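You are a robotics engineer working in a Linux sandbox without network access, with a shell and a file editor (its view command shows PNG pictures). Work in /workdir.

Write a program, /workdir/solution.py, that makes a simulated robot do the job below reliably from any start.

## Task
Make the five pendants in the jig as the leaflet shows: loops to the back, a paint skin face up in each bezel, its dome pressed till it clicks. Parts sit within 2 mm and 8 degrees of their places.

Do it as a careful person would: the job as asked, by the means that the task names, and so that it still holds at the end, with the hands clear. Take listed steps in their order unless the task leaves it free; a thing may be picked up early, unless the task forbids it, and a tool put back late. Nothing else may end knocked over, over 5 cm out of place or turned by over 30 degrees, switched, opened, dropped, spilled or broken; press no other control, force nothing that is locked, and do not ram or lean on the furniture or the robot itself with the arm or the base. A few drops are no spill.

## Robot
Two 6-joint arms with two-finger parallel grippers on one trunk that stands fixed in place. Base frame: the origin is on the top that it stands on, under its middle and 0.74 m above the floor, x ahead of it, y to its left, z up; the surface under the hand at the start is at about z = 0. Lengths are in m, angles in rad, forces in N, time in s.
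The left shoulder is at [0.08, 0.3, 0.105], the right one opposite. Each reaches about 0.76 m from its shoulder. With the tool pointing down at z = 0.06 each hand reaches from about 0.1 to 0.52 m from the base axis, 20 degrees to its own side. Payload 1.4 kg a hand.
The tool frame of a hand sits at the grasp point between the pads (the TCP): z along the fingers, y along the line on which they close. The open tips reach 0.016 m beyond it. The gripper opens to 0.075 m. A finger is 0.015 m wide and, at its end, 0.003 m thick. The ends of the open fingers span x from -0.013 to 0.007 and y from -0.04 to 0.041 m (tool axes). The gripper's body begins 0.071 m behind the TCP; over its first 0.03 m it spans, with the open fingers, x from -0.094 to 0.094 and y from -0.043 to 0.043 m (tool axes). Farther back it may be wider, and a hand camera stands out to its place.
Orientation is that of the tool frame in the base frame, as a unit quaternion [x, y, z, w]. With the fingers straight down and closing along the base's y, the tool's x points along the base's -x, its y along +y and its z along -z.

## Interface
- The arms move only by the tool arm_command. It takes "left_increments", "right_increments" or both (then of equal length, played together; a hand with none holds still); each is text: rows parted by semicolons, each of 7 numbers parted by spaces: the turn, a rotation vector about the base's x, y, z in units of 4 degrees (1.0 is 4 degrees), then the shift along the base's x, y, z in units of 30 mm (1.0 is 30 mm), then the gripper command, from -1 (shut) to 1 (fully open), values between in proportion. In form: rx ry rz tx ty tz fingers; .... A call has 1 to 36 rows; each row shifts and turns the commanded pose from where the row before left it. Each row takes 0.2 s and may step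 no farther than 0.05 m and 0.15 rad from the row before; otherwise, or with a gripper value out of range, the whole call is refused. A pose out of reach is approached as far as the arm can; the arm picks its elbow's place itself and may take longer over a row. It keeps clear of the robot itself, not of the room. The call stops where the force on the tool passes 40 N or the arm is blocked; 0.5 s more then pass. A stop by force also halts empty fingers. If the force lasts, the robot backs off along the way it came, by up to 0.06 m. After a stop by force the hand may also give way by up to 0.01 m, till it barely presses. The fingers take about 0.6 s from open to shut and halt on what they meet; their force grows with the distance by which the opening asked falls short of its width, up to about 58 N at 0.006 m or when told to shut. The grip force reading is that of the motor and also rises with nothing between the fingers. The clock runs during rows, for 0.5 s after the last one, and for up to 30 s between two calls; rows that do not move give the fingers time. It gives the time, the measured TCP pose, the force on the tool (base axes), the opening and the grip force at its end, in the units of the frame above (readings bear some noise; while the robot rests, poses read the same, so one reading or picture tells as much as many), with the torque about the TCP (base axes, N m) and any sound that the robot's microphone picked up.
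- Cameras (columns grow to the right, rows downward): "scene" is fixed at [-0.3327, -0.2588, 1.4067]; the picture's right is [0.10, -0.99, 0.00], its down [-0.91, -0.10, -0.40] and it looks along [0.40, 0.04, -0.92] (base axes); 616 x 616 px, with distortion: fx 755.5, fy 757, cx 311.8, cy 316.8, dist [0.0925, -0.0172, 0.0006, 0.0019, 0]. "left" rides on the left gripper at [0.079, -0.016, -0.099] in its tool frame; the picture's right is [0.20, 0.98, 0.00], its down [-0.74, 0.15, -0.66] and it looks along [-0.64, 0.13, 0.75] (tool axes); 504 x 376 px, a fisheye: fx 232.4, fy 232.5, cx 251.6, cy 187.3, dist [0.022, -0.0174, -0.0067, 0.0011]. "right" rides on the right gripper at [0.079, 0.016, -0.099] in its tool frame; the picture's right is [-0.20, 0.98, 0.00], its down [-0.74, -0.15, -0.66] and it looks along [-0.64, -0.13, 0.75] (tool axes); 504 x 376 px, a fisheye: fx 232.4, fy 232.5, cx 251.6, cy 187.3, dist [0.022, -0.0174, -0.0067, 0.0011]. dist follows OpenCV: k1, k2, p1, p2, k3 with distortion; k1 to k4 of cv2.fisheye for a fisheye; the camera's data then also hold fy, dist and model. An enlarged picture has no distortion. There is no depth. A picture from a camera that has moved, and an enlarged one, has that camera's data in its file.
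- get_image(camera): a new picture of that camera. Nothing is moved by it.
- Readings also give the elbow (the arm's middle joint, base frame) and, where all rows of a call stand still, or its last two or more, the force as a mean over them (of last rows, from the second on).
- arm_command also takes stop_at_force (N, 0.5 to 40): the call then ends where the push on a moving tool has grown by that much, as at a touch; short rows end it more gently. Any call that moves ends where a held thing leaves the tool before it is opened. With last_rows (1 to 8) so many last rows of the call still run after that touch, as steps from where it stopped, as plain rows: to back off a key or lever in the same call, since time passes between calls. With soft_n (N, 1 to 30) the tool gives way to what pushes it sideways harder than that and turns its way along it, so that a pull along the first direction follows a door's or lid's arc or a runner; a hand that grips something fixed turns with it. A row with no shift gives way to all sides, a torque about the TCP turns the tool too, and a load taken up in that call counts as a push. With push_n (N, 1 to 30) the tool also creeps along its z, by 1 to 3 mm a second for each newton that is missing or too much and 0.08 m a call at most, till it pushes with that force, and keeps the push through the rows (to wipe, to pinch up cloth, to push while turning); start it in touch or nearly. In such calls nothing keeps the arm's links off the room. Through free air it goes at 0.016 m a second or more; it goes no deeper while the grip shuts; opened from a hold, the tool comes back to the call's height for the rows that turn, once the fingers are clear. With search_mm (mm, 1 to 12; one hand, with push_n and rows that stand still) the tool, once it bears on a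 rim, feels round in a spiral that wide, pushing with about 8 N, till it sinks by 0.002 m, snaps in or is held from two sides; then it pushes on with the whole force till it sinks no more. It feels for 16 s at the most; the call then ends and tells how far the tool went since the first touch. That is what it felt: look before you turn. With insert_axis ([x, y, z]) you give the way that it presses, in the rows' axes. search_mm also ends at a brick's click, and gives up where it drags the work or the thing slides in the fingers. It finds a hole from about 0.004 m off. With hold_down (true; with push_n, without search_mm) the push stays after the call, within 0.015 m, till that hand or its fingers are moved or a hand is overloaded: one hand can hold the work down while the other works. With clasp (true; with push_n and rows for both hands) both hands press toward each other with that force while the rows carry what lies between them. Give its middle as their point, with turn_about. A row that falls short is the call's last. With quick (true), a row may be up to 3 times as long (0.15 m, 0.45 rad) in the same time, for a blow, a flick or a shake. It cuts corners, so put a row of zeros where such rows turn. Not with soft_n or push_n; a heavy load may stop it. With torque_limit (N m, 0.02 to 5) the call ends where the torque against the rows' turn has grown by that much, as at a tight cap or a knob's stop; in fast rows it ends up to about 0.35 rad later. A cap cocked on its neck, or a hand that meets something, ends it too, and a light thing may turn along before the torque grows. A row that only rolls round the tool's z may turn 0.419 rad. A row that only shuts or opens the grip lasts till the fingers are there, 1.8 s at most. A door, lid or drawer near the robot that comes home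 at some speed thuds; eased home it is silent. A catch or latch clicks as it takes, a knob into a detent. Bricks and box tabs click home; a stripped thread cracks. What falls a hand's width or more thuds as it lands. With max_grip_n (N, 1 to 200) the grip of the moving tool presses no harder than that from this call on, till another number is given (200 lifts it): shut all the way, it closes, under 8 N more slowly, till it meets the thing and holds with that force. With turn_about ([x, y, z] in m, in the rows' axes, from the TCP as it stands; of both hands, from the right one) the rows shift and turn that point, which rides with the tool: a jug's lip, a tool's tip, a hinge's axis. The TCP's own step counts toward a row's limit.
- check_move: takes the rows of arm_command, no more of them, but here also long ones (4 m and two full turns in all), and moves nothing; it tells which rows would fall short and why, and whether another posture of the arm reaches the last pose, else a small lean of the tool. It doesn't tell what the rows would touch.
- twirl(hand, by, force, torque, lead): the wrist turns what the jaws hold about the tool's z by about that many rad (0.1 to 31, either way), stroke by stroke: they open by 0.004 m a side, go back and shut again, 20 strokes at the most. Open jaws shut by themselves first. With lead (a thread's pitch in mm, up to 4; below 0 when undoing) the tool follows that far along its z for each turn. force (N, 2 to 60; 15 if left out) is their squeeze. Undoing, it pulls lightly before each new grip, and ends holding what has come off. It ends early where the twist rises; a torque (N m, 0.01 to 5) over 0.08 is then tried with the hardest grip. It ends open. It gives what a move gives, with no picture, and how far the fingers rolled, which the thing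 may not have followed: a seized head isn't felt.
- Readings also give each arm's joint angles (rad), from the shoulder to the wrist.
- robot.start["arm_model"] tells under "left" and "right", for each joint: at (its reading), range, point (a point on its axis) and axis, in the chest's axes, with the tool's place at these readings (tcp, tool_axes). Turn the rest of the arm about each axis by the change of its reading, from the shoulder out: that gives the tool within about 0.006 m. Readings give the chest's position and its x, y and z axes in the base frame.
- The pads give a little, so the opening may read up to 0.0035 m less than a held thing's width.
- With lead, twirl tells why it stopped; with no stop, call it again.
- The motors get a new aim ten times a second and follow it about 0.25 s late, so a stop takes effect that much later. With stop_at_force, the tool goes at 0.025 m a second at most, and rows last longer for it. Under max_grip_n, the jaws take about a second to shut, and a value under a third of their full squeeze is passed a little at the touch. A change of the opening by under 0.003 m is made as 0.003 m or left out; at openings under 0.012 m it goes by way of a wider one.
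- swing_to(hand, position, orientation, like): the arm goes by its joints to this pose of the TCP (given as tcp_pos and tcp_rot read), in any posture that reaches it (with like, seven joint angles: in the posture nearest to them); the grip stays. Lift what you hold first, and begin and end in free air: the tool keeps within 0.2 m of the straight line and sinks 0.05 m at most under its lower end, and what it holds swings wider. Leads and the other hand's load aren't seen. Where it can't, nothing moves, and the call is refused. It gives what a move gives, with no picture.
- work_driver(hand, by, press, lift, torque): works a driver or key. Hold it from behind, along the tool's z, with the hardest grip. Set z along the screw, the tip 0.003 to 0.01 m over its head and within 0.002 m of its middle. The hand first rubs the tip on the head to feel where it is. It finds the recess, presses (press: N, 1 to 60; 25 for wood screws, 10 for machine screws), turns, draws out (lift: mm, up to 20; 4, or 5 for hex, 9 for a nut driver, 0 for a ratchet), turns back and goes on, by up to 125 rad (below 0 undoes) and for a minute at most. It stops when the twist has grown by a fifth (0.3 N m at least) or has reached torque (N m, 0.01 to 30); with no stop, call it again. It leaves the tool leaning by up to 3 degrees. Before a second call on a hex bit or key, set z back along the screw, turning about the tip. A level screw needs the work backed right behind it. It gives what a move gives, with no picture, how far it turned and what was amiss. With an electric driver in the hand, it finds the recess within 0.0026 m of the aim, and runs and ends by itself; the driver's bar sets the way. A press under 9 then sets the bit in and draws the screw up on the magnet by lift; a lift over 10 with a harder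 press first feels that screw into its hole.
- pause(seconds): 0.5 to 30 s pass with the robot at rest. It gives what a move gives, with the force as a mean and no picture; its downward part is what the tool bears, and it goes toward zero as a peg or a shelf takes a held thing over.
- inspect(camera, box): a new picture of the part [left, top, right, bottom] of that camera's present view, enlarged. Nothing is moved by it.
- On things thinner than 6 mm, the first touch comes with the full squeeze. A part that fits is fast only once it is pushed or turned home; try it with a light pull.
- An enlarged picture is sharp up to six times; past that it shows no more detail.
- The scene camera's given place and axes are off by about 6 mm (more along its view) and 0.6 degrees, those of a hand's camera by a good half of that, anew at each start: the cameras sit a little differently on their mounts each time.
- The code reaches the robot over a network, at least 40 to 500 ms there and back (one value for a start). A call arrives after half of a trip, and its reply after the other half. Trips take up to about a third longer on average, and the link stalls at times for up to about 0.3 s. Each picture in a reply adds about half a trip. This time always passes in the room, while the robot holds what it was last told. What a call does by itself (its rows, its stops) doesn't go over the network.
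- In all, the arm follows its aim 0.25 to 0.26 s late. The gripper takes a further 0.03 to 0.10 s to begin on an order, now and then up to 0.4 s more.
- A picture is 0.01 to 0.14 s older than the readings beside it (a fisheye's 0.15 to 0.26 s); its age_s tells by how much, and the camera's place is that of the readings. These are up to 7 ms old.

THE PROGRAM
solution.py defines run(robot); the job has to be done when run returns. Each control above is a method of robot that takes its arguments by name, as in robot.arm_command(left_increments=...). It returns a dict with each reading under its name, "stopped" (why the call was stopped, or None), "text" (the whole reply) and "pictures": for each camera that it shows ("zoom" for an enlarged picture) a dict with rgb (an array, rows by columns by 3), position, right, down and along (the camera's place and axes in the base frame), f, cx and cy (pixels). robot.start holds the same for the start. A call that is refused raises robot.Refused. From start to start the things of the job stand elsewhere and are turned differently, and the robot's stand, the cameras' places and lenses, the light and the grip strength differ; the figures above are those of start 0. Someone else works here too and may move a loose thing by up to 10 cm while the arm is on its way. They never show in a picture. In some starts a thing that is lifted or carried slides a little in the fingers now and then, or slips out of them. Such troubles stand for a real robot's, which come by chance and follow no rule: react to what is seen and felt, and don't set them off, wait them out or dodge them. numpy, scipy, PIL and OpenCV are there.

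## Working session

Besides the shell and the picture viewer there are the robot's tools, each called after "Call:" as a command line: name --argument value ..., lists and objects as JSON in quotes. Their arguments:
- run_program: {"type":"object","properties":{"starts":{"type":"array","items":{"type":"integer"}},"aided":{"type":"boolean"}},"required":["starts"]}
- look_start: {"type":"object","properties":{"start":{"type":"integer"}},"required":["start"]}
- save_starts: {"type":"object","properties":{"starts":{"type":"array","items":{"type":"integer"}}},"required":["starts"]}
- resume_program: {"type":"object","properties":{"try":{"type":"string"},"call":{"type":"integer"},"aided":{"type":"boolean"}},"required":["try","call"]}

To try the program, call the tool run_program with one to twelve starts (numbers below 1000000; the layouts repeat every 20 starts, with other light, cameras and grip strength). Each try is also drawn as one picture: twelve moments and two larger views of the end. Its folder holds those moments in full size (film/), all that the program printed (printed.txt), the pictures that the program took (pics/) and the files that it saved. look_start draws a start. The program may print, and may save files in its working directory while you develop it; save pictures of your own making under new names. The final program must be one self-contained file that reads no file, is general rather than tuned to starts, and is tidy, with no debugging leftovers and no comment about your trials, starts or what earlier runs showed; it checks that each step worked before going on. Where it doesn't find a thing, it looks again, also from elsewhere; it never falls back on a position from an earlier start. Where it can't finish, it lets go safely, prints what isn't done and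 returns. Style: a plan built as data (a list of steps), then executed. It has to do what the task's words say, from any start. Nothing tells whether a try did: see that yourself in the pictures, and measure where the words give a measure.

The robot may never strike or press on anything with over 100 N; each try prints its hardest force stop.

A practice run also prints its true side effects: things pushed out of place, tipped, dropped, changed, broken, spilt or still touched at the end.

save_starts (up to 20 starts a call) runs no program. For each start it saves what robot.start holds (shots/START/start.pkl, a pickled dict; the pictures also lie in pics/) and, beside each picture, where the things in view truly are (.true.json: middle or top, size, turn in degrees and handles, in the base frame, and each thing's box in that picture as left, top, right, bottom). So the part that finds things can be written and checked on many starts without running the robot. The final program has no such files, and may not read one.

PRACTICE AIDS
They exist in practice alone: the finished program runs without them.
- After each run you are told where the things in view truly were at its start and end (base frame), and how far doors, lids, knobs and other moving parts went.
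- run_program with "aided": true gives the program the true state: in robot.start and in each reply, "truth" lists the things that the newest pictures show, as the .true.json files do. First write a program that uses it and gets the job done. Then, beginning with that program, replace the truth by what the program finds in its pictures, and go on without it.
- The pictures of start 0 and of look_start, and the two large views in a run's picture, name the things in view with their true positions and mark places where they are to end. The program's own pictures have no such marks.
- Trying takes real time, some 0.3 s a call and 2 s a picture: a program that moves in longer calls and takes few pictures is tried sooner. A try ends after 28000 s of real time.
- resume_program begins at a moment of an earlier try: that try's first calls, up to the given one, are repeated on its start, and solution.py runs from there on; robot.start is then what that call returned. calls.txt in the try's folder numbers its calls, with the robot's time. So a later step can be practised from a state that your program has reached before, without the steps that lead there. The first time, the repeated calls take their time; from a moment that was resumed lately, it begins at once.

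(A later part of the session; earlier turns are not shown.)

```bash
cd /workdir; cat src/e_bench.py
```

```text
# ------------------------------------------------------------------ what is where

COLOURS = {"gold": (1, 0.76, 0.24), "copper": (1, 0.52, 0.28), "silver": (1, 1, 1), "clear": (1, 1, 1),
           "orange": (1, 0.55, 0.28), "purple": (0.63, 0.48, 1), "pink": (1, 0.35, 0.65),
           "green": (0.5, 1, 0.48), "blue": (0.38, 0.54, 1)}
COLOURLESS = ("silver", "clear")
LEVELS = (0.0, BOARD_TOP, POST_TOP)     # the jig's top is about as high as the posts
SURE, FAIR, LIKELY = 0.82, 0.64, 0.52   # shares of a part's edges that agree with a picture


def tilts(*sizes):
    """No tilt, then tilts of these many degrees toward six sides."""
    return [np.eye(4)] + [twist([size * DEG * np.cos(way), size * DEG * np.sin(way), 0, 0, 0, 0])
                          for size in sizes for way in np.arange(6) * np.pi / 3]


def ring(place, radius):
    angles = np.arange(12) * np.pi / 6
    return place[:3, 3] + radius * np.c_[np.cos(angles), np.sin(angles), 0 * angles]


def is_dark_plate(picture, place):
    inside, outside = (picture.sample(picture.rgb, picture.project(
        apply(place, Contour(BOARD_PLATE, [(growth, 0)], step=8).rings)))[0].mean(1) for growth in (-8, 14))
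    return np.percentile(inside, 70) < 0.6 * np.median(outside)


def tints(colours):
    return colours / colours.max(-1, keepdims=True)


def turned_to_loop(picture, shape, place):
    """A bezel's pose, turned if the picture shows its loop elsewhere."""
    model, sigma = loop_model(shape), spread(0.1, 2, 0.2, 0.1)
    (_, start), = match(picture, model, place, 0, np.arange(0, 2 * np.pi, shape.period or 3 * DEG), 0.5 * MM)
    here, there = (fit(picture, model, guess, sigma, 1 * MM) for guess in (place, start))
    if there.count > 15 and there.support > max(0.6, here.support + 0.2):
        return place @ pose(yaw=yaw_of(inv(place) @ there.pose))
    return place


@dataclass(eq=False)
class Fixture:
    """The jig or a board; z is the height of its model's origin, top that of its plate."""
    name: str
    model: Model
    plate: Shape
    z: float
    top: float
    place: np.ndarray = None

    def distance(self, place):
        """How far a pose lies beyond the plate's edge."""
        beyond = np.abs((inv(self.place) @ place)[:2, 3]) - MM * np.add(self.plate.core, self.plate.radius)
        return np.linalg.norm(np.maximum(beyond, 0))


@dataclass(eq=False)
class Part:
    """A bezel, skin or dome.  Its pose is kept against what it is on: a fixture, an arm or its bezel."""
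    kind: str
    colour: str
    pendant: Pendant
    on: object = None
    local: np.ndarray = None
    missing: bool = True
    left_at: np.ndarray = None      # where it was when it last left a hand
    done: set = field(default_factory=set)      # the actions that have been carried out on it

    @property
    def shape(self):
        return self.pendant.shape

    @property
    def name(self):
        return f"{self.colour} {self.shape.name} {self.kind}"

    @property
    def model(self):
        return part_model(self.kind, self.shape)

    @property
    def growth(self):
        return WALL if self.kind == "bezel" else 0.0

    @property
    def period(self):
        return 2 * np.pi if self.kind == "bezel" else self.shape.period

    @property
    def place(self):
        return self.on.place @ self.local

    def set(self, place, on=None):
        self.on = on or self.on
        self.local = inv(self.on.place) @ place

    def width(self, turn):
        return self.shape.width(turn) + 2 * self.growth * MM

    def solid(self, beyond=0.0):
        return apply(self.place, hull(self.shape, self.growth + beyond, 0, HEIGHTS[self.kind]))

    def turns(self, step, most=np.pi):
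        """The turns, this far apart, at which it may look different."""
        count = int(min(most, self.period / 2) / step)
        return step * np.arange(-count, count + 1)

    def spread(self, tilt, yaw, xy, z):
        return spread(tilt, yaw if self.period else 0, xy, z)


class Bench:
    """The arms, the fixtures and the parts, and the ways of looking at them."""

    def __init__(self, robot):
        self.robot = robot
        self.arms = [Arm(robot, side) for side in ("left", "right")]
        self.scene = Picture(robot.start["pictures"]["scene"]).camera
        self.jig = Fixture("jig", JIG_AND_PLATE, JIG_PLATE, JIG_TOP, JIG_TOP)
        self.boards = [Fixture("board", BOARD, BOARD_PLATE, 0.0, BOARD_TOP) for _ in range(2)]
        self.fixtures = [self.jig, *self.boards]
        self.parts = ([Part("bezel", pendant.metal, pendant) for pendant in LEAFLET]
                      + [Part("skin", pendant.paint, pendant) for pendant in LEAFLET]
                      + [Part("dome", "clear", pendant) for pendant in LEAFLET])
        self.misleading = []        # (name, pose) of sightings that a closer look did not bear out

    def bezel(self, part):
        return self.parts[LEAFLET.index(part.pendant)]

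    def known(self, but=None):
        """The parts whose places are known, but for one and what lies in it."""
        return [part for part in self.parts if not part.missing and but not in (part, part.on)]

    def contents(self, part):
        return [other for other in self.parts if other.on is part]

    def held(self):
        return next((part for part in self.parts if part.on in self.arms), None)

    def release(self, part, place):
        """Notes that a part has left the hand at this pose."""
        part.set(place, self.nearest_fixture(place))
        part.left_at = place

    def doubt(self, part):
        """Gives up a sighting of a part, so that it is sought elsewhere."""
        self.misleading.append((part.name, part.place))
        part.missing = True
        part.done.clear()

    def seat(self, part):
        """Where a part is to rest in the jig."""
        if part.kind == "bezel":
            return self.jig.place @ pose(*np.multiply(part.pendant.nest, MM))
        return self.bezel(part).place @ pose(z=FLOOR + (HEIGHTS["skin"] if part.kind == "dome" else 0))

    def posts(self):
        return [(board, pose(x, y, POST_TOP)) for board in self.boards for x, y in POSTS]

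    def bare_posts(self, but=None):
        """The posts near which no part is known to be."""
        return [(board, post) for board, post in self.posts()
                if all(apart(other.place, board.place @ post) > 50 * MM for other in self.known(but))]

    def floor(self, place):
        """The height of the plate or the table under a pose."""
        return max([fixture.top for fixture in self.fixtures if fixture.distance(place) == 0], default=0.0)

    def level(self, place):
        """The height at which a part would lie at this pose."""
        on_post = any(apart(board.place @ post, place) < 10 * MM for board, post in self.posts())
        return POST_TOP if on_post else self.floor(place)

    def nearest_fixture(self, place):
        return min(self.fixtures, key=lambda fixture: fixture.distance(place))

    def obstacles(self, but):
        """Points on the tops of the fences, the posts and the other parts."""
        return np.vstack([apply(self.jig.place, FENCE_POINTS)]
                         + [apply(board.place @ post, hull(POST, 0, 0, 0)) for board, post in self.posts()]
                         + [part.solid(-inset) for part in self.known(but) for inset in (0, 7)])

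    # Searching

    def scene_view(self, place, radius):
        return enlarge(self.robot, "scene", self.scene, ring(levelled(place, 0), radius))

    def notice_fixture(self, picture, fixture, guess, radius):
        """Looks in one picture for a fixture within this distance of a guess."""
        guess = levelled(guess, fixture.z)
        cell, most = (2 * MM, 40) if fixture is self.jig else (4 * MM, 88)
        whole = len(fixture.model.edges(np.array([0, 0, 1.0]))[0])
        for _, start in match(picture, fixture.model, guess, radius, np.arange(-most, most + 1, 4) * DEG, cell, 4):
            if any(other is not fixture and other.place is not None and apart(other.place, start) < 0.13
                   for other in self.fixtures):
                continue
            found = fit(picture, fixture.model, start, spread(2, 4, 10, 5), 8 * MM)
            if (found.support > 0.6 and found.support * found.count > 0.5 * whole
                    and (fixture is self.jig or is_dark_plate(picture, found.pose))):
                fixture.place = levelled(found.pose, fixture.z)
                return

    def sightings(self, picture, around, radius, levels):
        """What one picture shows near a pose: the part that fits best at each spot, and its pose."""
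        candidates = []
        for model, level in product(dict.fromkeys(part.model for part in self.parts), levels):
            alike = [part for part in self.parts if part.model is model]
            guess = pose(*around[:2, 3], level, -np.pi / 2)
            for score, start in match(picture, model, guess, radius, alike[0].turns(6 * DEG), 1.0 * MM, 6):
                part = next((part for part in alike if score > 0.2 and self.stands_out(picture, part, start)), None)
                if part:
                    found = fit(picture, model, start, part.spread(3, 5, 3, 4), 2 * MM)
                    candidates.append((score * found.support, found, part))
        best = []
        for _, found, part in sorted(candidates, key=lambda candidate: -candidate[0]):
            if found.support > LIKELY and all(apart(found.pose, place) > 25 * MM for _, place in best):
                best.append((part, found.pose))
        return best

    def notice_parts(self, picture, around, radius, levels, on_posts=False):
        """Looks in one picture for the parts that are missing."""
        eye = picture.camera[:3, 3]
        for seen, place in self.sightings(picture, around, radius, levels):
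            ray = place[:3, 3] - eye
            place = pose(*(eye + ray * (self.level(place) - eye[2]) / ray[2]), yaw_of(place))
            if self.level(place) == POST_TOP or not on_posts:
                self.notice(seen, place)

    def notice_stray(self, picture, part, around, radius):
        """Looks in one picture for a part that may have fallen aslant onto other things."""
        self.mask_rims(picture)
        self.mask(picture, [other for other in self.known()
                            if other.kind == "dome" or self.jig.distance(other.place) > 0])
        guess = levelled(around, self.floor(around) + 4 * MM)
        found = self.measure(picture, part, guess, (3, 10, 5, 5), radius, turn=np.pi)
        if found.support > FAIR:
            self.notice(part, found.pose)

    def notice(self, seen, place):
        """Takes a sighting for a missing part of that look, unless it is of a known part or has misled."""
        taken = [apart(at, place) < 15 * MM for name, at in self.misleading if name == seen.name]
        taken += [apart(other.place, place) < 30 * MM for other in self.known() if other.name == seen.name]
        part = next((part for part in [seen, *self.parts] if part.missing and part.name == seen.name), None)
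        if part and not any(taken) and any(arm.radius(place) < arm.LONGEST for arm in self.arms):
            part.set(place, self.nearest_fixture(place))
            part.missing = False

    def face(self, part, place):
        """Points spread over what shows of a part's top."""
        height = HEIGHTS["skin"] if part.kind == "skin" else 5 * MM
        return apply(place, np.vstack([hull(part.shape, -inset, height, height) for inset in (3, 6, 9)]))

    def has_colour(self, picture, part, place):
        colours = picture.colours(self.face(part, place))
        if colours is None:
            return False
        misses = {name: np.linalg.norm(tints(np.median(colours, 0)) - tint) for name, tint in COLOURS.items()}
        return misses[part.colour] < min(0.35, min(misses.values()) + 0.1)

    def stands_out(self, picture, part, place):
        """Whether a part would look like this; on a dark board, brightness tells silver from glass."""
        around = picture.colours(apply(place, hull(part.shape, 9, 0, 0)))
        if around is None or not self.has_colour(picture, part, place):
            return False
        contrast = np.median(picture.colours(self.face(part, place)).mean(1)) / np.median(around.mean(1))
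        if np.median(around) > 0.45 or part.colour not in COLOURLESS:
            return True
        return 1.1 < contrast < 3 if part.colour == "clear" else contrast > 1.6

    # Measuring

    def mask(self, picture, parts):
        for part in parts:
            picture.hide(part.solid(0.3), margin=2)

    def mask_rims(self, picture):
        """Hides the edges of the bezels, the fences and the marks, which would pass for a dome's."""
        for model, place in [(JIG, self.jig.place)] + [(part.model, part.place) for part in self.known()
                                                       if part.kind == "bezel"]:
            radius = int(0.9 * MM / picture.pixel_size(place[:3, 3])) + 1
            for pixel in seen_edges(picture, model, place)[1]:
                cv2.circle(picture.hidden, pixel.round().astype(int).tolist(), radius, 1, -1)

    def settle_on(self, arm, fixture, picture, found):
        """Takes over a fit of a fixture: for the arm's corrections, the fixture and the picture."""
        change = arm.learn(found.pose, fixture.place)
        fixture.place = levelled(change @ found.pose, fixture.z)
        picture.camera = change @ picture.camera

    def register(self, arm, fixture):
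        """Measures the hand against a fixture that may be some way off; tells whether it was seen."""
        picture = arm.view(apply(fixture.place, hull(fixture.plate, 30, 0, 0)))
        self.mask(picture, [part for part in self.known() if part.on is arm])
        camera, best = picture.camera, Fit(None, 0.0, 0)
        cell, reach = (1.5 * MM, 5 * MM) if fixture is self.jig else (3 * MM, 12 * MM)
        for tilt in tilts(3, 6):
            tilt = pose(*arm.hand[:3, 3]) @ tilt @ pose(*-arm.hand[:3, 3])
            picture.camera = tilt @ camera
            (_, start), = match(picture, fixture.model, fixture.place, 0.04, np.arange(-10, 11, 2) * DEG, cell)
            found = fit(picture, fixture.model, fixture.place, spread(3, 6, 30, 8), reach, start)
            if found.support > best.support and found.count > 40:
                best = found._replace(pose=inv(tilt) @ found.pose)
            if best.support > 0.8:
                break
        picture.camera = camera
        if best.support > 0.6:
            self.settle_on(arm, fixture, picture, best)
        return best.support > 0.6

    def view_nest(self, arm, part):
        """A picture of a part's nest; the hand is measured against the fences in it."""
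        picture = arm.view(ring(self.seat(self.bezel(part)), 52 * MM))
        bare = picture.hidden.copy()
        self.mask(picture, self.known())
        found = fit(picture, JIG, self.jig.place, spread(1, 2, 5, 3), 3 * MM)
        if found.support < 0.75:
            (_, start), = match(picture, JIG, self.jig.place, 10 * MM, np.arange(-2, 3) * DEG, 1.0 * MM)
            found = max(found, fit(picture, JIG, self.jig.place, spread(1, 2, 5, 3), 3 * MM, start),
                        key=lambda tried: tried.support)
        if found.support < 0.55 or found.count < 25:
            raise Trouble(f"the {arm.side} hand cannot make out the nest")
        self.settle_on(arm, self.jig, picture, found)
        picture.hidden = bare
        return picture

    def measure(self, picture, part, guess, sigma, radius, levels=(), turn=20 * DEG):
        """The best fit of a part within this distance and turn of a guess.

        sigma says how far off it is expected to be.  Where the picture does not bear that out,
        the part is also tried aslant and at these other levels.
        """
        model = part.model
        shows_colour = part.kind != "dome" and not part.done and not self.contents(part)

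        def upright():
            yield fit(picture, model, guess, part.spread(*sigma), min(radius, 2 * MM))
            for _, start in match(picture, model, guess, radius, part.turns(3 * DEG, turn), 0.6 * MM):
                yield fit(picture, model, start, part.spread(*sigma), 1.5 * MM)
            if part.on in self.arms:
                yield fit(picture, model, raised(guess, -2.5 * MM), part.spread(*sigma), 2 * MM)

        def aslant():
            turns = part.turns(6 * DEG, turn + 12 * DEG)
            for tilt, base in product(tilts(11, 23), [guess] + [levelled(guess, z) for z in levels]):
                for _, start in match(picture, model, base @ tilt, radius + 3 * MM, turns, 0.9 * MM,
                                      1 + int(radius / (30 * MM))):
                    yield fit(picture, model, start, part.spread(8, 8, 5, 5), 3 * MM)

        def best_of(fits):
            best = Fit(guess, 0.0, 0)
            for found in fits:
                if (found.support > best.support + 0.03 and found.count > 30
                        and (not shows_colour or self.has_colour(picture, part, found.pose))):
                    best = found
                if best.support > SURE:
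                    break
            return best

        best = best_of(upright())
        if best.support < FAIR:
            other = best_of(aslant())
            best = other if other.support > max(best.support + 0.12, FAIR) else best
        if best.support > LIKELY and part.kind == "bezel":
            best = best._replace(pose=turned_to_loop(picture, part.shape, best.pose))
        return best

    def locate(self, picture, part, *bounds, **options):
        """Measures a part near its last pose; tells whether it is there."""
        found = self.measure(picture, part, part.place, *bounds, **options)
        if found.support > LIKELY:
            part.set(found.pose)
        return found.support > LIKELY

    def band(self, picture, bezel, rings, side=0):
        """The tints on rings in a bezel, all round or on its near (1) or far (-1) side; None if hidden."""
        toward = side * apply(inv(bezel.place), picture.camera[:3, 3])[:2] if side else None
        points = Contour(bezel.shape, rings, toward=toward, cone=0.5).rings.reshape(-1, 3)
        colours = picture.colours(apply(bezel.place, points))
        if colours is None:
            raise Trouble(f"the {bezel.name} is hidden")
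        return tints(colours)

    def vivid_share(self, picture, bezel):
        """How much of a bezel's opening shows bare paint; a dome makes it pale."""
        opening = self.band(picture, bezel, [(-inset, RIM / MM) for inset in (1, 2, 4, 7, 11)])
        return np.mean(opening.min(1) < 0.48)

    def lies_flat(self, picture, skin):
        """Whether a skin's paint covers its bezel's floor up to the far wall, and none of the rim."""
        bezel = self.bezel(skin)
        paint = np.median(self.band(picture, bezel, [(-inset, RIM / MM) for inset in (5, 8, 11)]), 0)
        metal = np.array(COLOURS[bezel.colour])
        floor, rim = (np.mean((band - (paint + metal) / 2) @ (paint - metal) > 0)
                      for band in (self.band(picture, bezel, [(-1.6, (FLOOR + HEIGHTS["skin"]) / MM)], -1),
                                   self.band(picture, bezel, [(1.6, RIM / MM)])))
        return np.linalg.norm(paint - COLOURS[skin.colour]) < 0.4 and floor > 0.8 and rim < 0.08
```

```bash
cd /workdir; cat src/f_work.py src/g_plan.py
```

```text
# ------------------------------------------------------------------ getting about

HOVER = 25 * MM
ROOM = 10 * MM      # between the hand and the robot itself, as a rule


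def leaning(degrees):
    """A lean of the hand about the line on which it closes; above zero its body goes away from the camera."""
    return twist([-degrees * DEG, 0, 0, 0, 0, 0])


def within(hand, goal, across, height):
    """Whether the hand is at a goal; the limits also hold for the rim of a part between its fingers."""
    miss = untwist(inv(goal) @ hand)
    shift = (hand - goal)[:3, 3]
    return (np.linalg.norm(shift[:2]) < across and abs(miss[2]) * 20 * MM < across
            and abs(shift[2]) < height and np.linalg.norm(miss[:2]) * 20 * MM < height)


class Scout(Bench):
    """Moves the arms, one at a time, and finds things."""

    def __init__(self, robot):
        super().__init__(robot)
        self.away = set(self.arms)      # the arms that are not parked
        self.reach = {}
        self.failed_searches = Counter()

    def park(self, arm):
        if arm in self.away:
            arm.open_to(FULL_OPENING)
            arm.travel(arm.station(0, 0.22, 0.12))
            self.away.remove(arm)

    def make_room(self, arm):
        for other in self.arms:
            if other is not arm:
                self.park(other)

    def use(self, arm):
        """Gets an arm ready for work: the other one is parked, and its camera knows the fingertips."""
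        self.make_room(arm)
        self.away.add(arm)
        for bearing, radius, z in ((0, 0.22, 0.12), (0, 0.3, 0.09), (40, 0.3, 0.09), (20, 0.2, 0.07),
                                   (55, 0.2, 0.07), (-20, 0.28, 0.12), (60, 0.3, 0.14)):
            if not arm.knows_tips:
                arm.open_to(FULL_OPENING)
                arm.travel(arm.station(arm.inward * bearing * DEG, radius, z))
                arm.find_tips()
        if not arm.knows_tips:
            raise Trouble(f"the {arm.side} camera cannot make out its fingertips")

    def reaches(self, arm, hand, room=ROOM):
        """Whether an arm can work at a pose, with this much room to spare."""
        key = arm, room, (hand.round(4) + 0).tobytes()
        if key not in self.reach:
            self.reach[key] = arm.spans(hand) and self.has_room(arm, hand, room)
        return self.reach[key]

    def has_room(self, arm, hand, room):
        """Near its foot, the mast or the other arm, the robot is asked whether the hand is clear of it."""
        across = arm.inward * hand[1, 3] > 0.05
        if min(arm.radius(hand), np.linalg.norm(hand[:2, 3])) > 0.2 and not across:
            return True
        self.make_room(arm)
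        tighter = pose(*(room * unit(arm.foot - hand[:2, 3]) * (-1 if across else 1)), -3 * MM) @ hand
        return arm.clear([raised(hand, HOVER + arm.RISE)]
                         + [tighter @ pose(yaw=side * room / 0.12) for side in (1, -1)])

    def steer(self, arm, goal, look, across, height, easing=0.15):
        """Lowers the hand onto goal() and looks, again and again, till it is truly there."""
        for attempt in range(9):
            arm.lower(goal())
            look()
            slack = 1 + easing * max(attempt - 2, 0)
            if within(arm.hand, goal(), slack * across, slack * height):
                return
        raise Trouble(f"the {arm.side} hand does not settle where it should")

    def lookouts(self):
        """Moves the hands from one high view to the next; gives each arm as it arrives."""
        for bearing, radius in ((0, 0.22), (50, 0.22), (-50, 0.24), (25, 0.3), (-80, 0.26), (60, 0.33)):
            for arm in self.arms[::-1]:
                goal = arm.station(arm.inward * bearing * DEG, radius, 0.12)
                work_there = any(fixture.place is not None and apart(fixture.place, goal) < 0.3
                                 for fixture in self.fixtures)
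                if bearing >= 0 or work_there:
                    self.make_room(arm)
                    self.away.add(arm)
                    arm.travel(goal)
                    yield arm

    def survey(self):
        """Finds the jig, the boards and the parts; the hands look where the scene camera cannot."""
        def unseen():
            return [fixture for fixture in self.fixtures if fixture.place is None]

        def notice(picture, x, y):
            for fixture in unseen():
                self.notice_fixture(picture, fixture, pose(x, y, 0, -np.pi / 2), 0.2)

        self.make_room(None)
        lookouts = self.lookouts()
        while unseen():
            for y in (-0.42, -0.14, 0.14, 0.42):
                if unseen():
                    notice(self.scene_view(pose(0.23, y), 0.33), 0.23, y)
            if unseen():
                arm = next(lookouts, None)
                if arm is None:
                    raise Trouble(f"the {unseen()[0].name} is nowhere to be seen")
                notice(arm.view(ring(levelled(arm.hand, 0), 0.3)), *arm.hand[:2, 3])
        for board in self.boards:
            self.notice_parts(self.scene_view(board.place, 0.17), board.place, 0.13, [POST_TOP], on_posts=True)
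        for spot in self.bare_spots():
            if len(self.known()) < len(self.parts):
                self.look_over(spot)

    def bare_spots(self):
        """The middles of those halves of the boards that have bare posts, the barest first."""
        halves = Counter((board, np.sign(post[0, 3])) for board, post in self.bare_posts())
        return [board.place @ pose(70 * MM * side) for (board, side), _ in halves.most_common()]

    def look_over(self, spot, stray=None):
        """Looks for missing parts round a spot with the hand that is nearer to it."""
        arm = min(self.arms, key=lambda arm: arm.radius(spot) + 0.05 * (arm not in self.away))
        self.use(arm)
        arm.open_to(FULL_OPENING)
        bearing, radius = np.clip(arm.bearing(spot), -1.4, 1.4), np.clip(arm.radius(spot) + 0.03, 0.2, 0.35)
        arm.travel(arm.station(bearing, radius, 0.1))
        fixture = self.nearest_fixture(spot)
        if fixture.distance(spot) < 40 * MM and not self.register(arm, fixture):
            self.notice_fixture(arm.view(ring(levelled(spot, 0), 0.3)), fixture, fixture.place, 0.12)
            self.register(arm, fixture)
        picture = arm.view(ring(levelled(spot, 0), 0.13))
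        self.notice_parts(picture, spot, 0.1, [POST_TOP, BOARD_TOP / 2], on_posts=stray is None)
        if stray and stray.missing:
            self.notice_stray(picture, stray, spot, 0.085)

    def look_from_scene(self, spot):
        self.make_room(None)
        fixture = self.nearest_fixture(spot)
        self.notice_fixture(self.scene_view(fixture.place, 0.28), fixture, fixture.place, 0.12)
        self.notice_parts(self.scene_view(spot, 0.16), spot, 0.11, [BOARD_TOP])

    def search(self, part):
        """Looks for a missing part, where it is likely and then all over; it yields at each sighting."""
        likely = self.bare_spots()
        if part.left_at is not None:
            likely = [pose(y=y * MM) @ part.left_at for y in (0, 50, -50)]
        elif part.on is not None:
            likely.sort(key=lambda spot: apart(spot, part.place))
        ys = [fixture.place[1, 3] for fixture in self.fixtures]
        all_over = [pose(x, y) for x in (0.13, 0.3) for y in np.arange(min(ys) - 0.15, max(ys) + 0.24, 0.16)]
        all_over.sort(key=lambda spot: apart(spot, likely[0]) if likely else 0)
        by_hand, from_scene = partial(self.look_over, stray=part), self.look_from_scene
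        if self.failed_searches[part] < 2:
            for look, spots in ((by_hand, likely), (from_scene, all_over), (by_hand, all_over)):
                for spot in spots:
                    look(spot)
                    if not part.missing:
                        yield
        self.failed_searches[part] += 1
        self.misleading.clear()
        raise Trouble(f"the {part.name} is nowhere to be seen")


# ------------------------------------------------------------------ handling the parts

# For each kind, in metres.  tips, highest: how far above its underside the fingertips take it, as a rule
# and at the most.  barrier: how far above its seat the fence or rim round it ends.  drop: how far above
# its seat it is let go at the least.  across: how well it has to be centred for that.
Handling = namedtuple("Handling", "tips highest barrier drop across")
HANDLING = {"bezel": Handling(4.5 * MM, 7.0 * MM, FENCE_HEIGHT, 1.7 * MM, 0.7 * MM),
            "skin": Handling(0.6 * MM, 1.7 * MM, RIM - FLOOR, 1.5 * MM, 0.9 * MM),
            "dome": Handling(4.0 * MM, 5.5 * MM, RIM - FLOOR - HEIGHTS["skin"], 4.5 * MM, 0.9 * MM)}

# turn and lean: of the hand against the part.  spare: between an open finger and the part.
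# hand: its pose in the part's frame.  cost: how awkward the grip is.
Grip = namedtuple("Grip", "turn lean spare hand cost")
LEANS = (0, -6, 8, -12, 16, -18, 24)
SPARES = (7 * MM, 3.5 * MM)
NEAT, AWKWARD, BLOCKED = 1.7, 4.2, 8.0      # costs; only a neat grip will do for seating a part

# How a part is carried.  spin is its turn against where it is to rest: on a post of a board or,
# where post is None, in its seat.
Carry = namedtuple("Carry", "arm grip spin fixture post")


def tip_corners(hand, opening):
    return apply(hand, [(x * opening / 2, y * TIP_HALF_WIDTH, 0) for x in (-1, 1) for y in (-1, 1)])


class Worker(Scout):
    """Carries out the steps."""

    def __init__(self, robot):
        super().__init__(robot)
        self.carry = None

    # Choosing how to carry

    def grip_on(self, part, place, obstacles, turn, lean, spare):
        """A grip on a part, raised as far as it may be to keep the fingers off what stands round it."""
        handling, width = HANDLING[part.kind], part.width(turn)
        hand = pose(z=handling.tips, yaw=turn) @ leaning(lean)
        x, y, z = apply(inv(place @ hand), obstacles).T
        above = np.maximum(z, 0)
        in_the_way = ((np.abs(x) > width / 2 - 2 * MM) & (np.abs(x) < width / 2 + spare + 5 * MM + 0.2 * above)
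                      & (y > -7.5 * MM) & (y < 7.5 * MM + 0.87 * above))
        lift = max([0, *(z[in_the_way] + 0.8 * MM)]
                   + [self.floor(pose(*corner)) - corner[2] - 1.0 * MM
                      for corner in tip_corners(place @ hand, width + 2 * spare)])
        excess = max(handling.tips + lift - handling.highest, 0)
        skew = 0 if part.shape is ROUND else round(abs(wrap(turn, np.pi / 2)), 3)
        cost = (abs(lean) / (8 if part.kind == "skin" else 10) + 2 * (spare < SPARES[0])
                + (2 + skew / 2 if skew else 0) + (BLOCKED + 2 * excess / MM if excess else 0))
        return Grip(turn, lean, spare, raised(hand, lift - excess), cost)

    def grips(self, part, place):
        turns = np.arange(0, 360, 15) * DEG
        if part.kind == "bezel":        # the fingers keep off the loop
            turns = turns[np.abs(np.cos(turns)) > 0.7]
        obstacles = self.obstacles(part)
        obstacles = obstacles[np.linalg.norm(obstacles - place[:3, 3], axis=1) < 60 * MM]
        return [self.grip_on(part, place, obstacles, *style) for style in product(turns, LEANS, SPARES)]

    def way(self, part, start, end, grips, most=NEAT, room=ROOM):
        """The best arm, grip of at most this cost and spin that take a part between two poses, or None."""
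        def wrist_turn(place, turn):
            return abs(wrap(yaw_of(place) + turn + np.pi / 2)) / np.pi

        arms = [arm for arm in self.arms if max(arm.radius(start), arm.radius(end)) < arm.LONGEST]
        spins = np.arange(0, 2 * np.pi - DEG, part.period or 15 * DEG)
        options = [(grip.cost + wrist_turn(start, grip.turn) + wrist_turn(end, grip.turn + spin)
                    + 0.3 * (arm not in self.away) + 0.3 * abs(np.sin(grip.turn)) * (part.kind == "bezel"),
                    arm, grip, spin)
                   for arm, grip, spin in product(arms, grips, spins) if grip.cost <= most]
        for _, arm, grip, spin in sorted(options, key=lambda option: option[0]):
            if all(self.reaches(arm, place @ grip.hand, room) for place in (start, end @ pose(yaw=spin))):
                return arm, grip, spin
        return None

    def choose(self, part):
        """How to carry a part: straight to its seat if that can be done, else to an empty post, or None."""
        self.reach.clear()
        seat, grips = self.seat(part), self.grips(part, part.place)
        if way := self.way(part, part.place, seat, grips):
            return Carry(*way, self.jig, None)
        empty = sorted(self.bare_posts(), key=lambda spot: apart(spot[0].place @ spot[1], seat))
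        demands = ((0, ROOM), (NEAT, ROOM), (AWKWARD, ROOM), (BLOCKED, ROOM / 3), (np.inf, ROOM / 3))
        for demand, turn, (board, post) in product(demands, (0, 75, -75) if part.period else (0,), empty):
            post = post @ pose(yaw=turn * DEG - np.pi / 2 - yaw_of(board.place))
            there = board.place @ post
            if way := self.way(part, part.place, there, grips, *demand):
                if self.way(part, there, seat, self.grips(part, there)):
                    return Carry(*way, board, post)
        return None

    def stance(self, place, turns):
        """An arm that can work at a pose with one of these turns, and the hand's pose against it."""
        self.reach.clear()
        arms = sorted(self.arms, key=lambda arm: arm not in self.away)
        for lean, arm, turn in product(LEANS[:4], arms, turns):
            hand = pose(yaw=turn * DEG) @ leaning(lean)
            if self.reaches(arm, place @ hand):
                self.use(arm)
                return arm, hand
        raise Trouble("no arm reaches the nest")

    # Picking

    def sight(self, arm, part, sigma, radius, levels=()):
        """Measures a part that lies under the hand; tells whether it is there."""
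        if not self.locate(arm.view(part.solid(radius / MM + 3)), part, sigma, radius, levels):
            self.doubt(part)
        return not part.missing

    def approach(self, part):
        """Brings the open hand over a part and measures it afresh; tells whether it is there."""
        arm, grip = self.carry[:2]
        self.use(arm)
        arm.open_to(part.width(grip.turn) + 2 * SPARES[0])
        goal = part.place @ grip.hand
        arm.lower(raised(goal, max(HOVER, arm.SAFE_HEIGHT - goal[2, 3])))
        fixture = self.nearest_fixture(part.place)
        if fixture.distance(part.place) < 40 * MM:
            self.register(arm, fixture)
        return self.sight(arm, part, (1, 10, 10, 1.5), 24 * MM, LEVELS)

    def suits(self, part, most):
        """Fits the chosen grip to the part as it was last measured; tells whether it still serves."""
        arm, chosen = self.carry[:2]
        grip = self.grip_on(part, part.place, self.obstacles(part), *chosen[:3])
        self.carry = self.carry._replace(grip=grip)
        goal = part.place @ grip.hand
        return (grip.cost <= most and abs(yaw_of(inv(arm.hand) @ goal)) < 20 * DEG
                and self.reaches(arm, goal, ROOM / 5))

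    def pick(self, part, attempt):
        def look():
            if not self.sight(arm, part, (0.7, 3, 3, 1.5), 5 * MM):
                raise Trouble(f"the {part.name} is not where it was")

        arm, grip = self.carry[:2]
        arm.open_to(part.width(grip.turn) + 2 * grip.spare)
        above = max(other.solid()[:, 2].max() for other in [part, *self.contents(part)]) + 4 * MM
        above -= (part.place @ grip.hand)[2, 3]
        self.steer(arm, lambda: raised(part.place @ grip.hand, above), look, grip.spare / 2, 3 * MM)
        self.steer(arm, lambda: part.place @ grip.hand, look, 1.2 * MM, 0.9 * MM, 0.15 * (1 + attempt))
        arm.grip()
        part.set(part.place, arm)
        part.local[0, 3] = 0
        part.done.clear()
        arm.rise(HOVER + 5 * MM)
        self.check_grip(arm, part)
        turn = 20 * DEG if grip.cost <= NEAT else 50 * DEG
        if not self.locate(arm.view(part.solid(8)), part, (1.5, 3, 0.8, 1.5), 4 * MM, turn=turn):
            raise Trouble(f"the {part.name} cannot be made out in the hand")

    def fetch(self, part, attempt):
        """Finds a part and picks it up in a grip that suits where it goes next."""
        search, costs = self.search(part), [NEAT, AWKWARD, BLOCKED, np.inf]
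        while costs:
            if part.missing:
                next(search)
            self.carry = self.choose(part)
            if self.carry is None:
                if self.level(part.place) == POST_TOP:
                    break
                self.doubt(part)
            elif self.approach(part) and self.suits(part, costs.pop(0)):
                return self.pick(part, attempt)
        raise Trouble(f"no grip suits the {part.name}")

    def check_grip(self, arm, part):
        if not arm.holds():
            raise Trouble(f"the {part.name} has slipped out of the hand")

    def follow(self, picture, part):
        """Measures a held part again if it has slid in the fingers; a dome is too faint for that."""
        if part.kind == "dome":
            return
        unmoved = fit(picture, part.model, part.place, spread(0.1, 0.1, 0.1, 0.05), 0.4 * MM).support > FAIR
        if not unmoved and not self.locate(picture, part, (2, 3, 1, 2), 6 * MM):
            raise Trouble(f"the {part.name} cannot be made out in the hand")

    # Placing

    def look_at_nest(self, arm, part):
        """Measures the hand against the nest and against the bezel in it; gives the picture."""
        picture = self.view_nest(arm, part)
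        bezel, bare = self.bezel(part), picture.hidden.copy()
        if part is not bezel:
            self.mask(picture, [other for other in self.known(bezel) if other.kind != "dome"])
            found = fit(picture, bezel.model, levelled(bezel.place, JIG_TOP), spread(0.2, 1, 0.5, 0.1), 2 * MM)
            if found.support < LIKELY:
                raise Trouble(f"the {bezel.name} cannot be made out in its nest")
            bezel.set(found.pose)
            picture.hidden = bare
        return picture

    def put(self, part):
        """Carries the held part to its seat or post and lets go of it there."""
        arm, _, spin, fixture, post = self.carry
        handling = HANDLING[part.kind]
        barrier, least = (handling.barrier, handling.drop) if post is None else (0, 1.7 * MM)

        def rest():
            return (self.seat(part) if post is None else fixture.place @ post) @ pose(yaw=spin)

        def goal(height=None):
            if height is None:
                height = max(least, barrier + 1.3 * MM - tip_corners(inv(part.local), arm.opening)[:, 2].min())
            return raised(rest(), height) @ inv(part.local)

        def look(widely=False):
            self.check_grip(arm, part)
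            if widely or post is not None:
                self.follow(arm.view(part.solid(8)), part)
                if not self.register(arm, fixture):
                    raise Trouble(f"the {arm.side} hand cannot make out the {fixture.name}")
            else:
                self.follow(self.look_at_nest(arm, part), part)
            if tilt_of(goal()) > 35 * DEG or arm.margin(goal()) < 0.03:
                raise Trouble(f"the {part.name} sits too far askew in the hand")

        arm.lower(goal(barrier + 20 * MM))
        look(widely=True)
        self.steer(arm, lambda: goal(barrier + 6 * MM), look, 1.5 * MM, 2.5 * MM)
        self.steer(arm, goal, look, handling.across if post is None else 1.5 * MM, 1.4 * MM)
        self.release(part, rest())
        self.let_go(arm)

    def let_go(self, arm):
        arm.grip(arm.opening + 12 * MM)
        arm.rise(HOVER)

    def set_aside(self, part):
        """Lays the held part down on a free spot of the table."""
        arm = part.on
        spots = [arm.station(bearing * DEG, radius, 0) for bearing in range(-85, 86, 5)
                 for radius in (0.2, 0.23, 0.26, 0.29, 0.32, 0.35)]
        free = [spot for spot in spots
                if spot[0, 3] < self.jig.place[0, 3] + 0.08 and np.linalg.norm(spot[:2, 3]) > 0.2
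                and all(apart(other.place, spot) > 70 * MM for other in self.known(part))]
        spot = max(free, key=lambda spot: min(self.nearest_fixture(spot).distance(spot), 45 * MM)
                   - 0.01 * apart(spot, self.jig.place))
        low = apply(inv(arm.hand), part.solid())[:, 2].min()
        for height in (10 * MM, 1 * MM):
            arm.lower(raised(spot, height - min(low, 0)))
        self.release(part, levelled(part.place, 0))
        self.let_go(arm)

    # Checking and mending

    def visit(self, part):
        """Brings an open hand over a part's nest; gives its arm."""
        place = levelled(self.seat(self.bezel(part))) @ pose(z=RIM)
        arm, hand = self.stance(place, (0, 30, -30))
        arm.open_to(55 * MM)
        arm.lower(raised(place @ hand, HOVER))
        if not self.register(arm, self.jig):
            raise Trouble(f"the {arm.side} hand cannot make out the jig")
        return arm

    def is_seated(self, arm, part, slack=1.0):
        """Looks whether a part lies in its seat, and notes where it is."""
        picture = self.look_at_nest(arm, part)
        bezel, seat = self.bezel(part), self.seat(part)
        if (part.kind == "skin" and self.lies_flat(picture, part)
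                or part.kind == "dome" and self.vivid_share(picture, bezel) < 0.06):
            part.set(seat, bezel)
            part.missing = False
            return True
        part.set(levelled(part.place, seat[2, 3]), self.jig)
        if part.kind == "dome":
            self.mask_rims(picture)
        sigma = (0.5, 3, 2, 0.3) if part is bezel else (3, 3, 2, 2)
        part.missing = not self.locate(picture, part, sigma, 20 * MM, [JIG_TOP + RIM])
        miss = inv(seat) @ part.place
        if (part is not bezel or part.missing or np.linalg.norm(miss[:2, 3]) > slack * 1.2 * MM
                or abs(yaw_of(miss)) > slack * 4 * DEG or tilt_of(miss) > 4 * DEG or miss[2, 3] > 1.8 * MM):
            return False
        part.set(levelled(part.place, JIG_TOP))
        return True

    def tuck(self, part, turns):
        """Closes the fingers on a part just above its bezel's rim, so that an edge resting there slips in."""
        def rim():
            return levelled(self.bezel(part).place, JIG_TOP + RIM + 2.5 * MM)

        arm, hand = self.stance(rim(), turns)
        width = part.width(yaw_of(hand))
        arm.open_to(width + 22 * MM)
        arm.lower(raised(rim() @ hand, HOVER))
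        self.register(arm, self.jig)
        for height, across, up in ((14 * MM, 3 * MM, 3 * MM), (0, 0.7 * MM, 0.6 * MM)):
            self.steer(arm, lambda: raised(rim() @ hand, height), lambda: self.look_at_nest(arm, part), across, up)
        arm.grip(width + 0.5 * MM)
        self.let_go(arm)
        return arm

    def settles(self, arm, part, slack):
        """Whether a part that was let go at its nest is seated, if need be after tucking it in."""
        if self.is_seated(arm, part, slack):
            return True
        for turns in ((0,), (90, -90)):
            astray = part.kind != "dome" if part.missing else apart(part.place, self.seat(part)) > 8 * MM
            if part.kind == "bezel" or astray:
                break
            if self.is_seated(self.tuck(part, turns), part, slack):
                return True
        return False

    def back_off(self):
        """Takes the hands straight up out of the work, and notes a part that has slipped out."""
        for arm in self.away:
            arm.play([raised(arm.aim, max(arm.CARRY_HEIGHT - arm.hand[2, 3], 0))] * 3)
        if self.held() and not self.held().on.holds():
            part = self.held()
            self.release(part, part.place)
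            part.missing = True

    def clear_away(self):
        """Puts down what is still held and parks the hands."""
        try:
            if self.held():
                self.set_aside(self.held())
            self.make_room(None)
        except Trouble as trouble:
            print(f"The hands are not parked: {trouble}.")

    # The steps

    def seat_part(self, part, attempt):
        """Brings a part into its seat, by way of a post if need be."""
        slack = min(1 + 0.15 * attempt, 1.6)
        if part.on is not None and part is not self.held() and apart(part.place, self.seat(part)) < 30 * MM:
            if self.settles(self.visit(part), part, slack):
                return
        for _ in range(3):
            if part is not self.held():
                self.fetch(part, attempt)
            self.put(part)
            if self.carry.post is None and self.settles(self.carry.arm, part, slack):
                return
            if self.carry.post is None:
                break
        raise Trouble(f"the {part.name} did not come to rest in its seat")

    def press(self, dome, attempt):
        """Presses a dome with the shut fingertips till it clicks."""
        def top():
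            return levelled(self.seat(dome)) @ pose(z=HEIGHTS["dome"] + 7 * MM)

        if attempt > 1:
            self.tuck(dome, (0,) if attempt % 2 else (90, -90))
        arm, hand = self.stance(top(), (0, 30, -30))
        arm.grip()
        arm.lower(raised(top() @ hand, 12 * MM))
        if attempt:
            self.register(arm, self.jig)
        self.look_at_nest(arm, dome)
        self.steer(arm, lambda: top() @ hand, lambda: self.look_at_nest(arm, dome), 1.2 * MM, 2.5 * MM)
        heard = arm.push_down(36 if attempt else 28)
        arm.rise(HOVER)
        if not re.search("snap|click", heard):
            dome.done.clear()
            raise Trouble(f"the {dome.name} did not click")

    def check(self, bezel, attempt):
        """Looks whether a finished pendant still sits well in its nest."""
        if not self.is_seated(self.visit(bezel), bezel, min(1.2 + 0.15 * attempt, 1.7)):
            bezel.done.clear()
            raise Trouble(f"the {bezel.name} has shifted in its nest")


# ------------------------------------------------------------------ the plan

Step = namedtuple("Step", "stage action part")
ACTIONS = {"seat": Worker.seat_part, "press": Worker.press, "check": Worker.check}
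STAGES = (("bezel", ["seat"]), ("skin", ["seat"]), ("dome", ["seat", "press"]), ("bezel", ["check"]))
ROUNDS, TRIES = 3, 3


def make_plan(worker):
    """The leaflet's steps.  Within a stage the parts nearest to the jig go first, which frees their posts."""
    def distance(part):
        return np.inf if part.missing else apart(part.place, worker.jig.place)

    return [Step(stage, action, part)
            for stage, (kind, actions) in enumerate(STAGES)
            for part in sorted((part for part in worker.parts if part.kind == kind), key=distance)
            for action in actions]


def undone(plan):
    return [step for step in plan if step.action not in step.part.done]


def next_step(plan, failures, held):
    """Of the earliest stage, the step for the part in the hand or else the one whose turn it is."""
    first = {}
    for step in undone(plan):
        first.setdefault(step.part.pendant, step)
    ready = [step for step in first.values() if failures[step] < ROUNDS * TRIES]
    return min(ready, key=lambda step: (step.stage, step.part is not held, failures[step] // TRIES), default=None)


def execute(worker, plan):
    """Works through the plan.  After a round of failed tries, a step starts afresh from its bezel."""
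    failures = Counter()
    while step := next_step(plan, failures, worker.held()):
        try:
            if worker.held() and (worker.held() is not step.part or failures[step] % TRIES == 0):
                worker.set_aside(worker.held())
            ACTIONS[step.action](worker, step.part, failures[step])
            step.part.done.add(step.action)
        except (Trouble, worker.robot.Refused) as trouble:
            print(f"To {step.action} the {step.part.name}: {trouble}.")
            worker.back_off()
            failures[step] += 1
            if failures[step] % TRIES == 0:
                worker.bezel(step.part).done.clear()


def run(robot):
    worker = Worker(robot)
    try:
        worker.survey()
    except Trouble as trouble:
        print(f"No pendant is made: {trouble}.")
        return
    plan = make_plan(worker)
    execute(worker, plan)
    worker.clear_away()
    for step in undone(plan):
        print(f"Not done: {step.action} the {step.part.name}.")
```

```bash
cd /workdir; cat dev/trace.py; cat dev/x5.py; cat dev/v.py; cat dev/digest.py | head -80; ls runs; ls dev
```

```text
# ---- dev trace hooks
def _instrument(G,index,say):
    import sys,zlib
    TR=[]; ctx={}; inv=G['inv']; untwist=G['untwist']
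    def six(T): d=untwist(T); return '[%5.1f %5.1f %5.1f | %6.2f %6.2f %6.2f]'%(*(d[:3]*57.2958),*(d[3:]*1000))
    def mname(m):
        for k in G['HEIGHTS']:
            for s in ('ROUND','OVAL','SQUARE'):
                if m is G['part_model'](k,G[s]): return s.lower()[:2]+'-'+k
        return next((n for n,v in G.items() if v is m),'other')
    f0=G['fit']
    def fit_(p,m,guess,sigma,reach,start=None,**k):
        f=f0(p,m,guess,sigma,reach,start,**k); who=sys._getframe(1).f_code.co_name
        if who in('upright','aslant'): who='measure'
        TR.append(dict(i=index(),camera=p.camera,hidden=zlib.compress(p.hidden.tobytes(),1),name=mname(m),guess=guess,pose=f.pose,support=f.support,count=f.count,who=who,sigma=sigma))
        if who not in ('sightings','<genexpr>','notice_fixture','measure'): say('   fit',mname(m),'%.2f/%d'%(f.support,f.count),six(inv(guess)@f.pose),who)
        return f
    G['fit']=fit_
    A=G['Arm']; l0=A.lower
    def lower(s,goal,*a,**k):
        l0(s,goal,*a,**k); say('lower',s.side[0],(goal[:3,3]*1000).round(1),six(inv(goal)@s.hand),'lag',(s.lag*1000).round(0).astype(int))
    A.lower=lower
    w0=G['within']
    def within(h,g,*a):
        r=w0(h,g,*a); say('within',six(inv(g)@h),r); return r
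    G['within']=within
    p0=A.play
    def play(s,poses,**k):
        r=p0(s,poses,**k); extra=[l for l in r['text'].split('\n') if not G['re'].match(r'(time_s|left_|right_|chest|\w+ joints allow)',l)]
        if extra or k: say('play',k,'w %.1f'%(s.opening*1000),'F',r[s.side+'_contact_force'],'z %.1f'%(s.hand[2,3]*1000),(r['stopped'] or '')[:70],' | '.join(e for e in extra if not e.startswith('stopped'))[:200])
        return r
    A.play=play
    W=G['Worker']; m0=W.measure
    def measure(s,picture,part,guess,*a,**k):
        n=len(TR); r=m0(s,picture,part,guess,*a,**k); T=[t for t in TR[n:] if t['name'][2]=='-'] or TR[n:]
        b=min(T,key=lambda t:abs(t['pose']-r.pose)[:3,3].sum()) if r.count else max(T,key=lambda t:t['support']); b['chosen']=True; fr=sys._getframe(1)
        say('   locate',b['name'],r.support>G['LIKELY'],'%.2f/%d'%(r.support,r.count),'x%d'%len(T),six(inv(guess)@r.pose),(fr.f_back if fr.f_code.co_name=='locate' else fr).f_code.co_name,'tilt %.0f z %.1f'%(G['tilt_of'](r.pose)*57.3,r.pose[2,3]*1000)); return r
    W.measure=measure
    n0=W.notice
    def notice(s,*a,**k):
        m=[p for p in s.parts if p.missing]; n0(s,*a,**k); ctx['w']=s
        for p in m:
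            if not p.missing: say('   noticed',p.name,(p.place[:3,3]*1000).round(),round(G['yaw_of'](p.place)*57.3),sys._getframe(1).f_code.co_name)
    W.notice=notice
    c0=W.choose
    def choose(s,part):
        c=c0(s,part); say('choose',part.name,'None' if c is None else '%s turn %.0f lean %d spare %.1f tips %.1f cost %.1f spin %.0f %s'%(c.arm.side,c.grip.turn*57.3,c.grip.lean,c.grip.spare*1000,c.grip.hand[2,3]*1000,c.grip.cost,c.spin*57.3,'seat' if c.post is None else 'POST')); return c
    W.choose=choose
    for n in ('approach','pick','put','is_seated','look_over','look_from_scene','tuck','set_aside','visit','press'):
        def mk(n,f):
            def g(s,*a,**k):
                ctx['w']=s; say('==',n,*[getattr(x,'name',getattr(x,'side','')) if not hasattr(x,'ndim') else (x[:2,3]*1000).round() for x in a]); r=f(s,*a,**k)
                if n=='is_seated': say('   ->',r,six(inv(s.seat(a[1]))@a[1].place))
                return r
            return g
        setattr(W,n,mk(n,getattr(W,n)))
    return TR,ctx

_put=Worker.put
def _bad_put(s,part):
    s.dropped=getattr(s,'dropped',set())
    rng=np.random.default_rng(int(abs(s.robot.start['left_tcp_pos'][0]*1e4+s.robot.start['right_tcp_pos'][1]*1e7))+s.parts.index(part))
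    if part not in s.dropped and rng.random()<DROP:
        s.dropped.add(part); arm=part.on; share=rng.random()**.7
        route=arm.route(arm.corrected(s.seat(part)@inv(part.local),-1)); k=share*(len(route)-1); a,b=route[int(k)],route[int(k)+1]
        arm.move(route[:int(k)+1]+[a@twist(untwist(inv(a)@b)*(k%1))]); arm.grip(arm.opening+8*MM); arm.grip()
        raise Trouble('DROPPED at %.2f'%share)
    _put(s,part)
Worker.put=_bad_put
DROP=0.4
"""v.py RUN i,j,.. [cols scale]: pictures of these calls with the best fits saved by replay.py"""
from lib import *
run=sys.argv[1]; idx=[int(x) for x in sys.argv[2].split(',')]; cols=int(sys.argv[3]) if sys.argv[3:] else 4; scale=float(sys.argv[4]) if sys.argv[4:] else .75
R=pickle.load(open(glob.glob(f'/workdir/runs/{run}*')[0]+'/rec.pkl','rb')); TR=fits(run) if os.path.exists(f'/workdir/runs/{run}/fits.pkl') else []
S={'ro':ROUND,'ov':OVAL,'sq':SQUARE}; ims=[]
for i in idx:
    d=dict(list(R['log'][i][2]['pictures'].values())[0]); d['rgb']=cv2.imdecode(d['rgb'],1); p=Picture(d); im=d['rgb'].copy(); best={}
    for t in TR:
        if t['i']==i and t['name'][2]=='-' and t['support']>best.get(t['name'],{'support':0})['support']+.04: best[t['name']]=t
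    for t in TR:
        if t['i']==i and t.get('chosen'): best[t['name']]=t
    for n,t in enumerate(best.values()):
        p.camera=t['camera']; p.hidden=np.frombuffer(zlib.decompress(t['hidden']),np.uint8).reshape(p.hidden.shape)
        if 'raw' not in sys.argv:
          for u in seen_edges(p,part_model(t['name'][3:],S[t['name'][:2]]),t['pose'])[1]: cv2.circle(im,tuple((u+.5).astype(int).tolist()),1,[(0,255,255),(255,0,0),(0,255,0)][n%3],-1)
    ims.append((str(i),im))
sheet(ims,'/workdir/dev/a.png',cols,scale)
"""digest.py RUN.. [-q]: the notable events of the runs' traces"""
import sys,os,re,glob
quiet='-q' in sys.argv
runs=[d for a in sys.argv[1:] if a!='-q' for d in sorted(glob.glob(f'/workdir/runs/{a}*' if '_' not in a else f'/workdir/runs/{a}'))]
for r in runs:
    L=open(r+'/trace.txt').read().split('\n'); print('#####',os.path.basename(r),'lowers',sum(' lower ' in l for l in L),'relays',sum('POST' in l for l in L)); miss=0; started=False; cur=''
    for l in L:
        note=False
        if 'choose' in l: started=True
        if ' == ' in l: cur=l.split('== ')[1].split('[')[0]
        if 'PRINT' in l or '== tuck' in l or '== set_aside' in l or '-> False' in l or 'Error' in l: note=True
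        if started and ('noticed' in l or '== look' in l): note=True
        m=re.search(r'choose.*(None|cost ([\d.]+))',l)
        if m and (not m[2] or float(m[2])>1.7): note=True
        m=re.search(r'locate (\S+) (\w+) ([\d.]+)/(\d+) x(\d+) \[(.*)\] (\w+)',l)
        if m:
            v=[float(x) for x in re.findall(r'-?\d+\.\d+',m[6])]
            if m[2]=='False' or int(m[5])>3 or float(m[3])<.66 or (not quiet and m[7] in('follow','pick') and (max(map(abs,v[3:]))>1.8 or max(map(abs,v[:3]))>4)): note=True
        m=re.search(r'fit \S+ ([\d.]+)/',l)
        if m and float(m[1])<.62 and ('view_nest' in l or 'look_at_nest' in l) and not quiet: note=True
        if 'within' in l:
            miss=miss+1 if 'False' in l else 0
            if miss==5: note=True; l+=' (5 misses) '+cur
        if 'stopped' in l and 'stop_at_force' not in l and 'held thing' not in l or 'short by' in l: note=True
        if 'stop_at_force' in l and 'heard' not in l: note=True
        if note: print('  ',re.sub(r'  +',' ',l)[:130])
002_start1
003_start5
004_start5
005_start5
006_start5
007_start14
008_start4
009_start4
010_start17
010_start9
011_start7
012_start7
013_start7
014_start7
015_start7
016_start3
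016_start7
017_start1
017_start9
018_start0
018_start2
018_start6
018_start8
019_start11
019_start12
019_start13
020_start10
020_start15
020_start17
020_start18
020_start3
020_start5
021_start17
022_start10
022_start15
022_start17
022_start5
a.png
b.png
base.py
build.py
bundle.py
cal1.py
cal2.py
cal3.py
crop.py
digest.py
domes.pkl
e1.py
e2.py
e3.py
e4.py
e5.py
ed.py
fing.py
fitj.py
geo.py
hyst.py
jigviews.pkl
jigviews2.pkl
lay.py
lib.py
mont.py
partviews.pkl
pv3.pkl
pv4.pkl
rec.py
replay.py
sheet.py
sheet0.png
sheet1.png
sheet2.png
sheet3.png
sheet4.png
show.py
t.sh
t1.py
t10.py
t11.py
t12.py
t13.py
t14.py
t15.py
t16.py
t2.py
t3.py
t4.py
t5.py
t6.py
t7.py
t8.py
t9.py
trace.py
v.py
w.py
x1.py
x2.py
x3.py
x4.py
x5.py
x6.py
```

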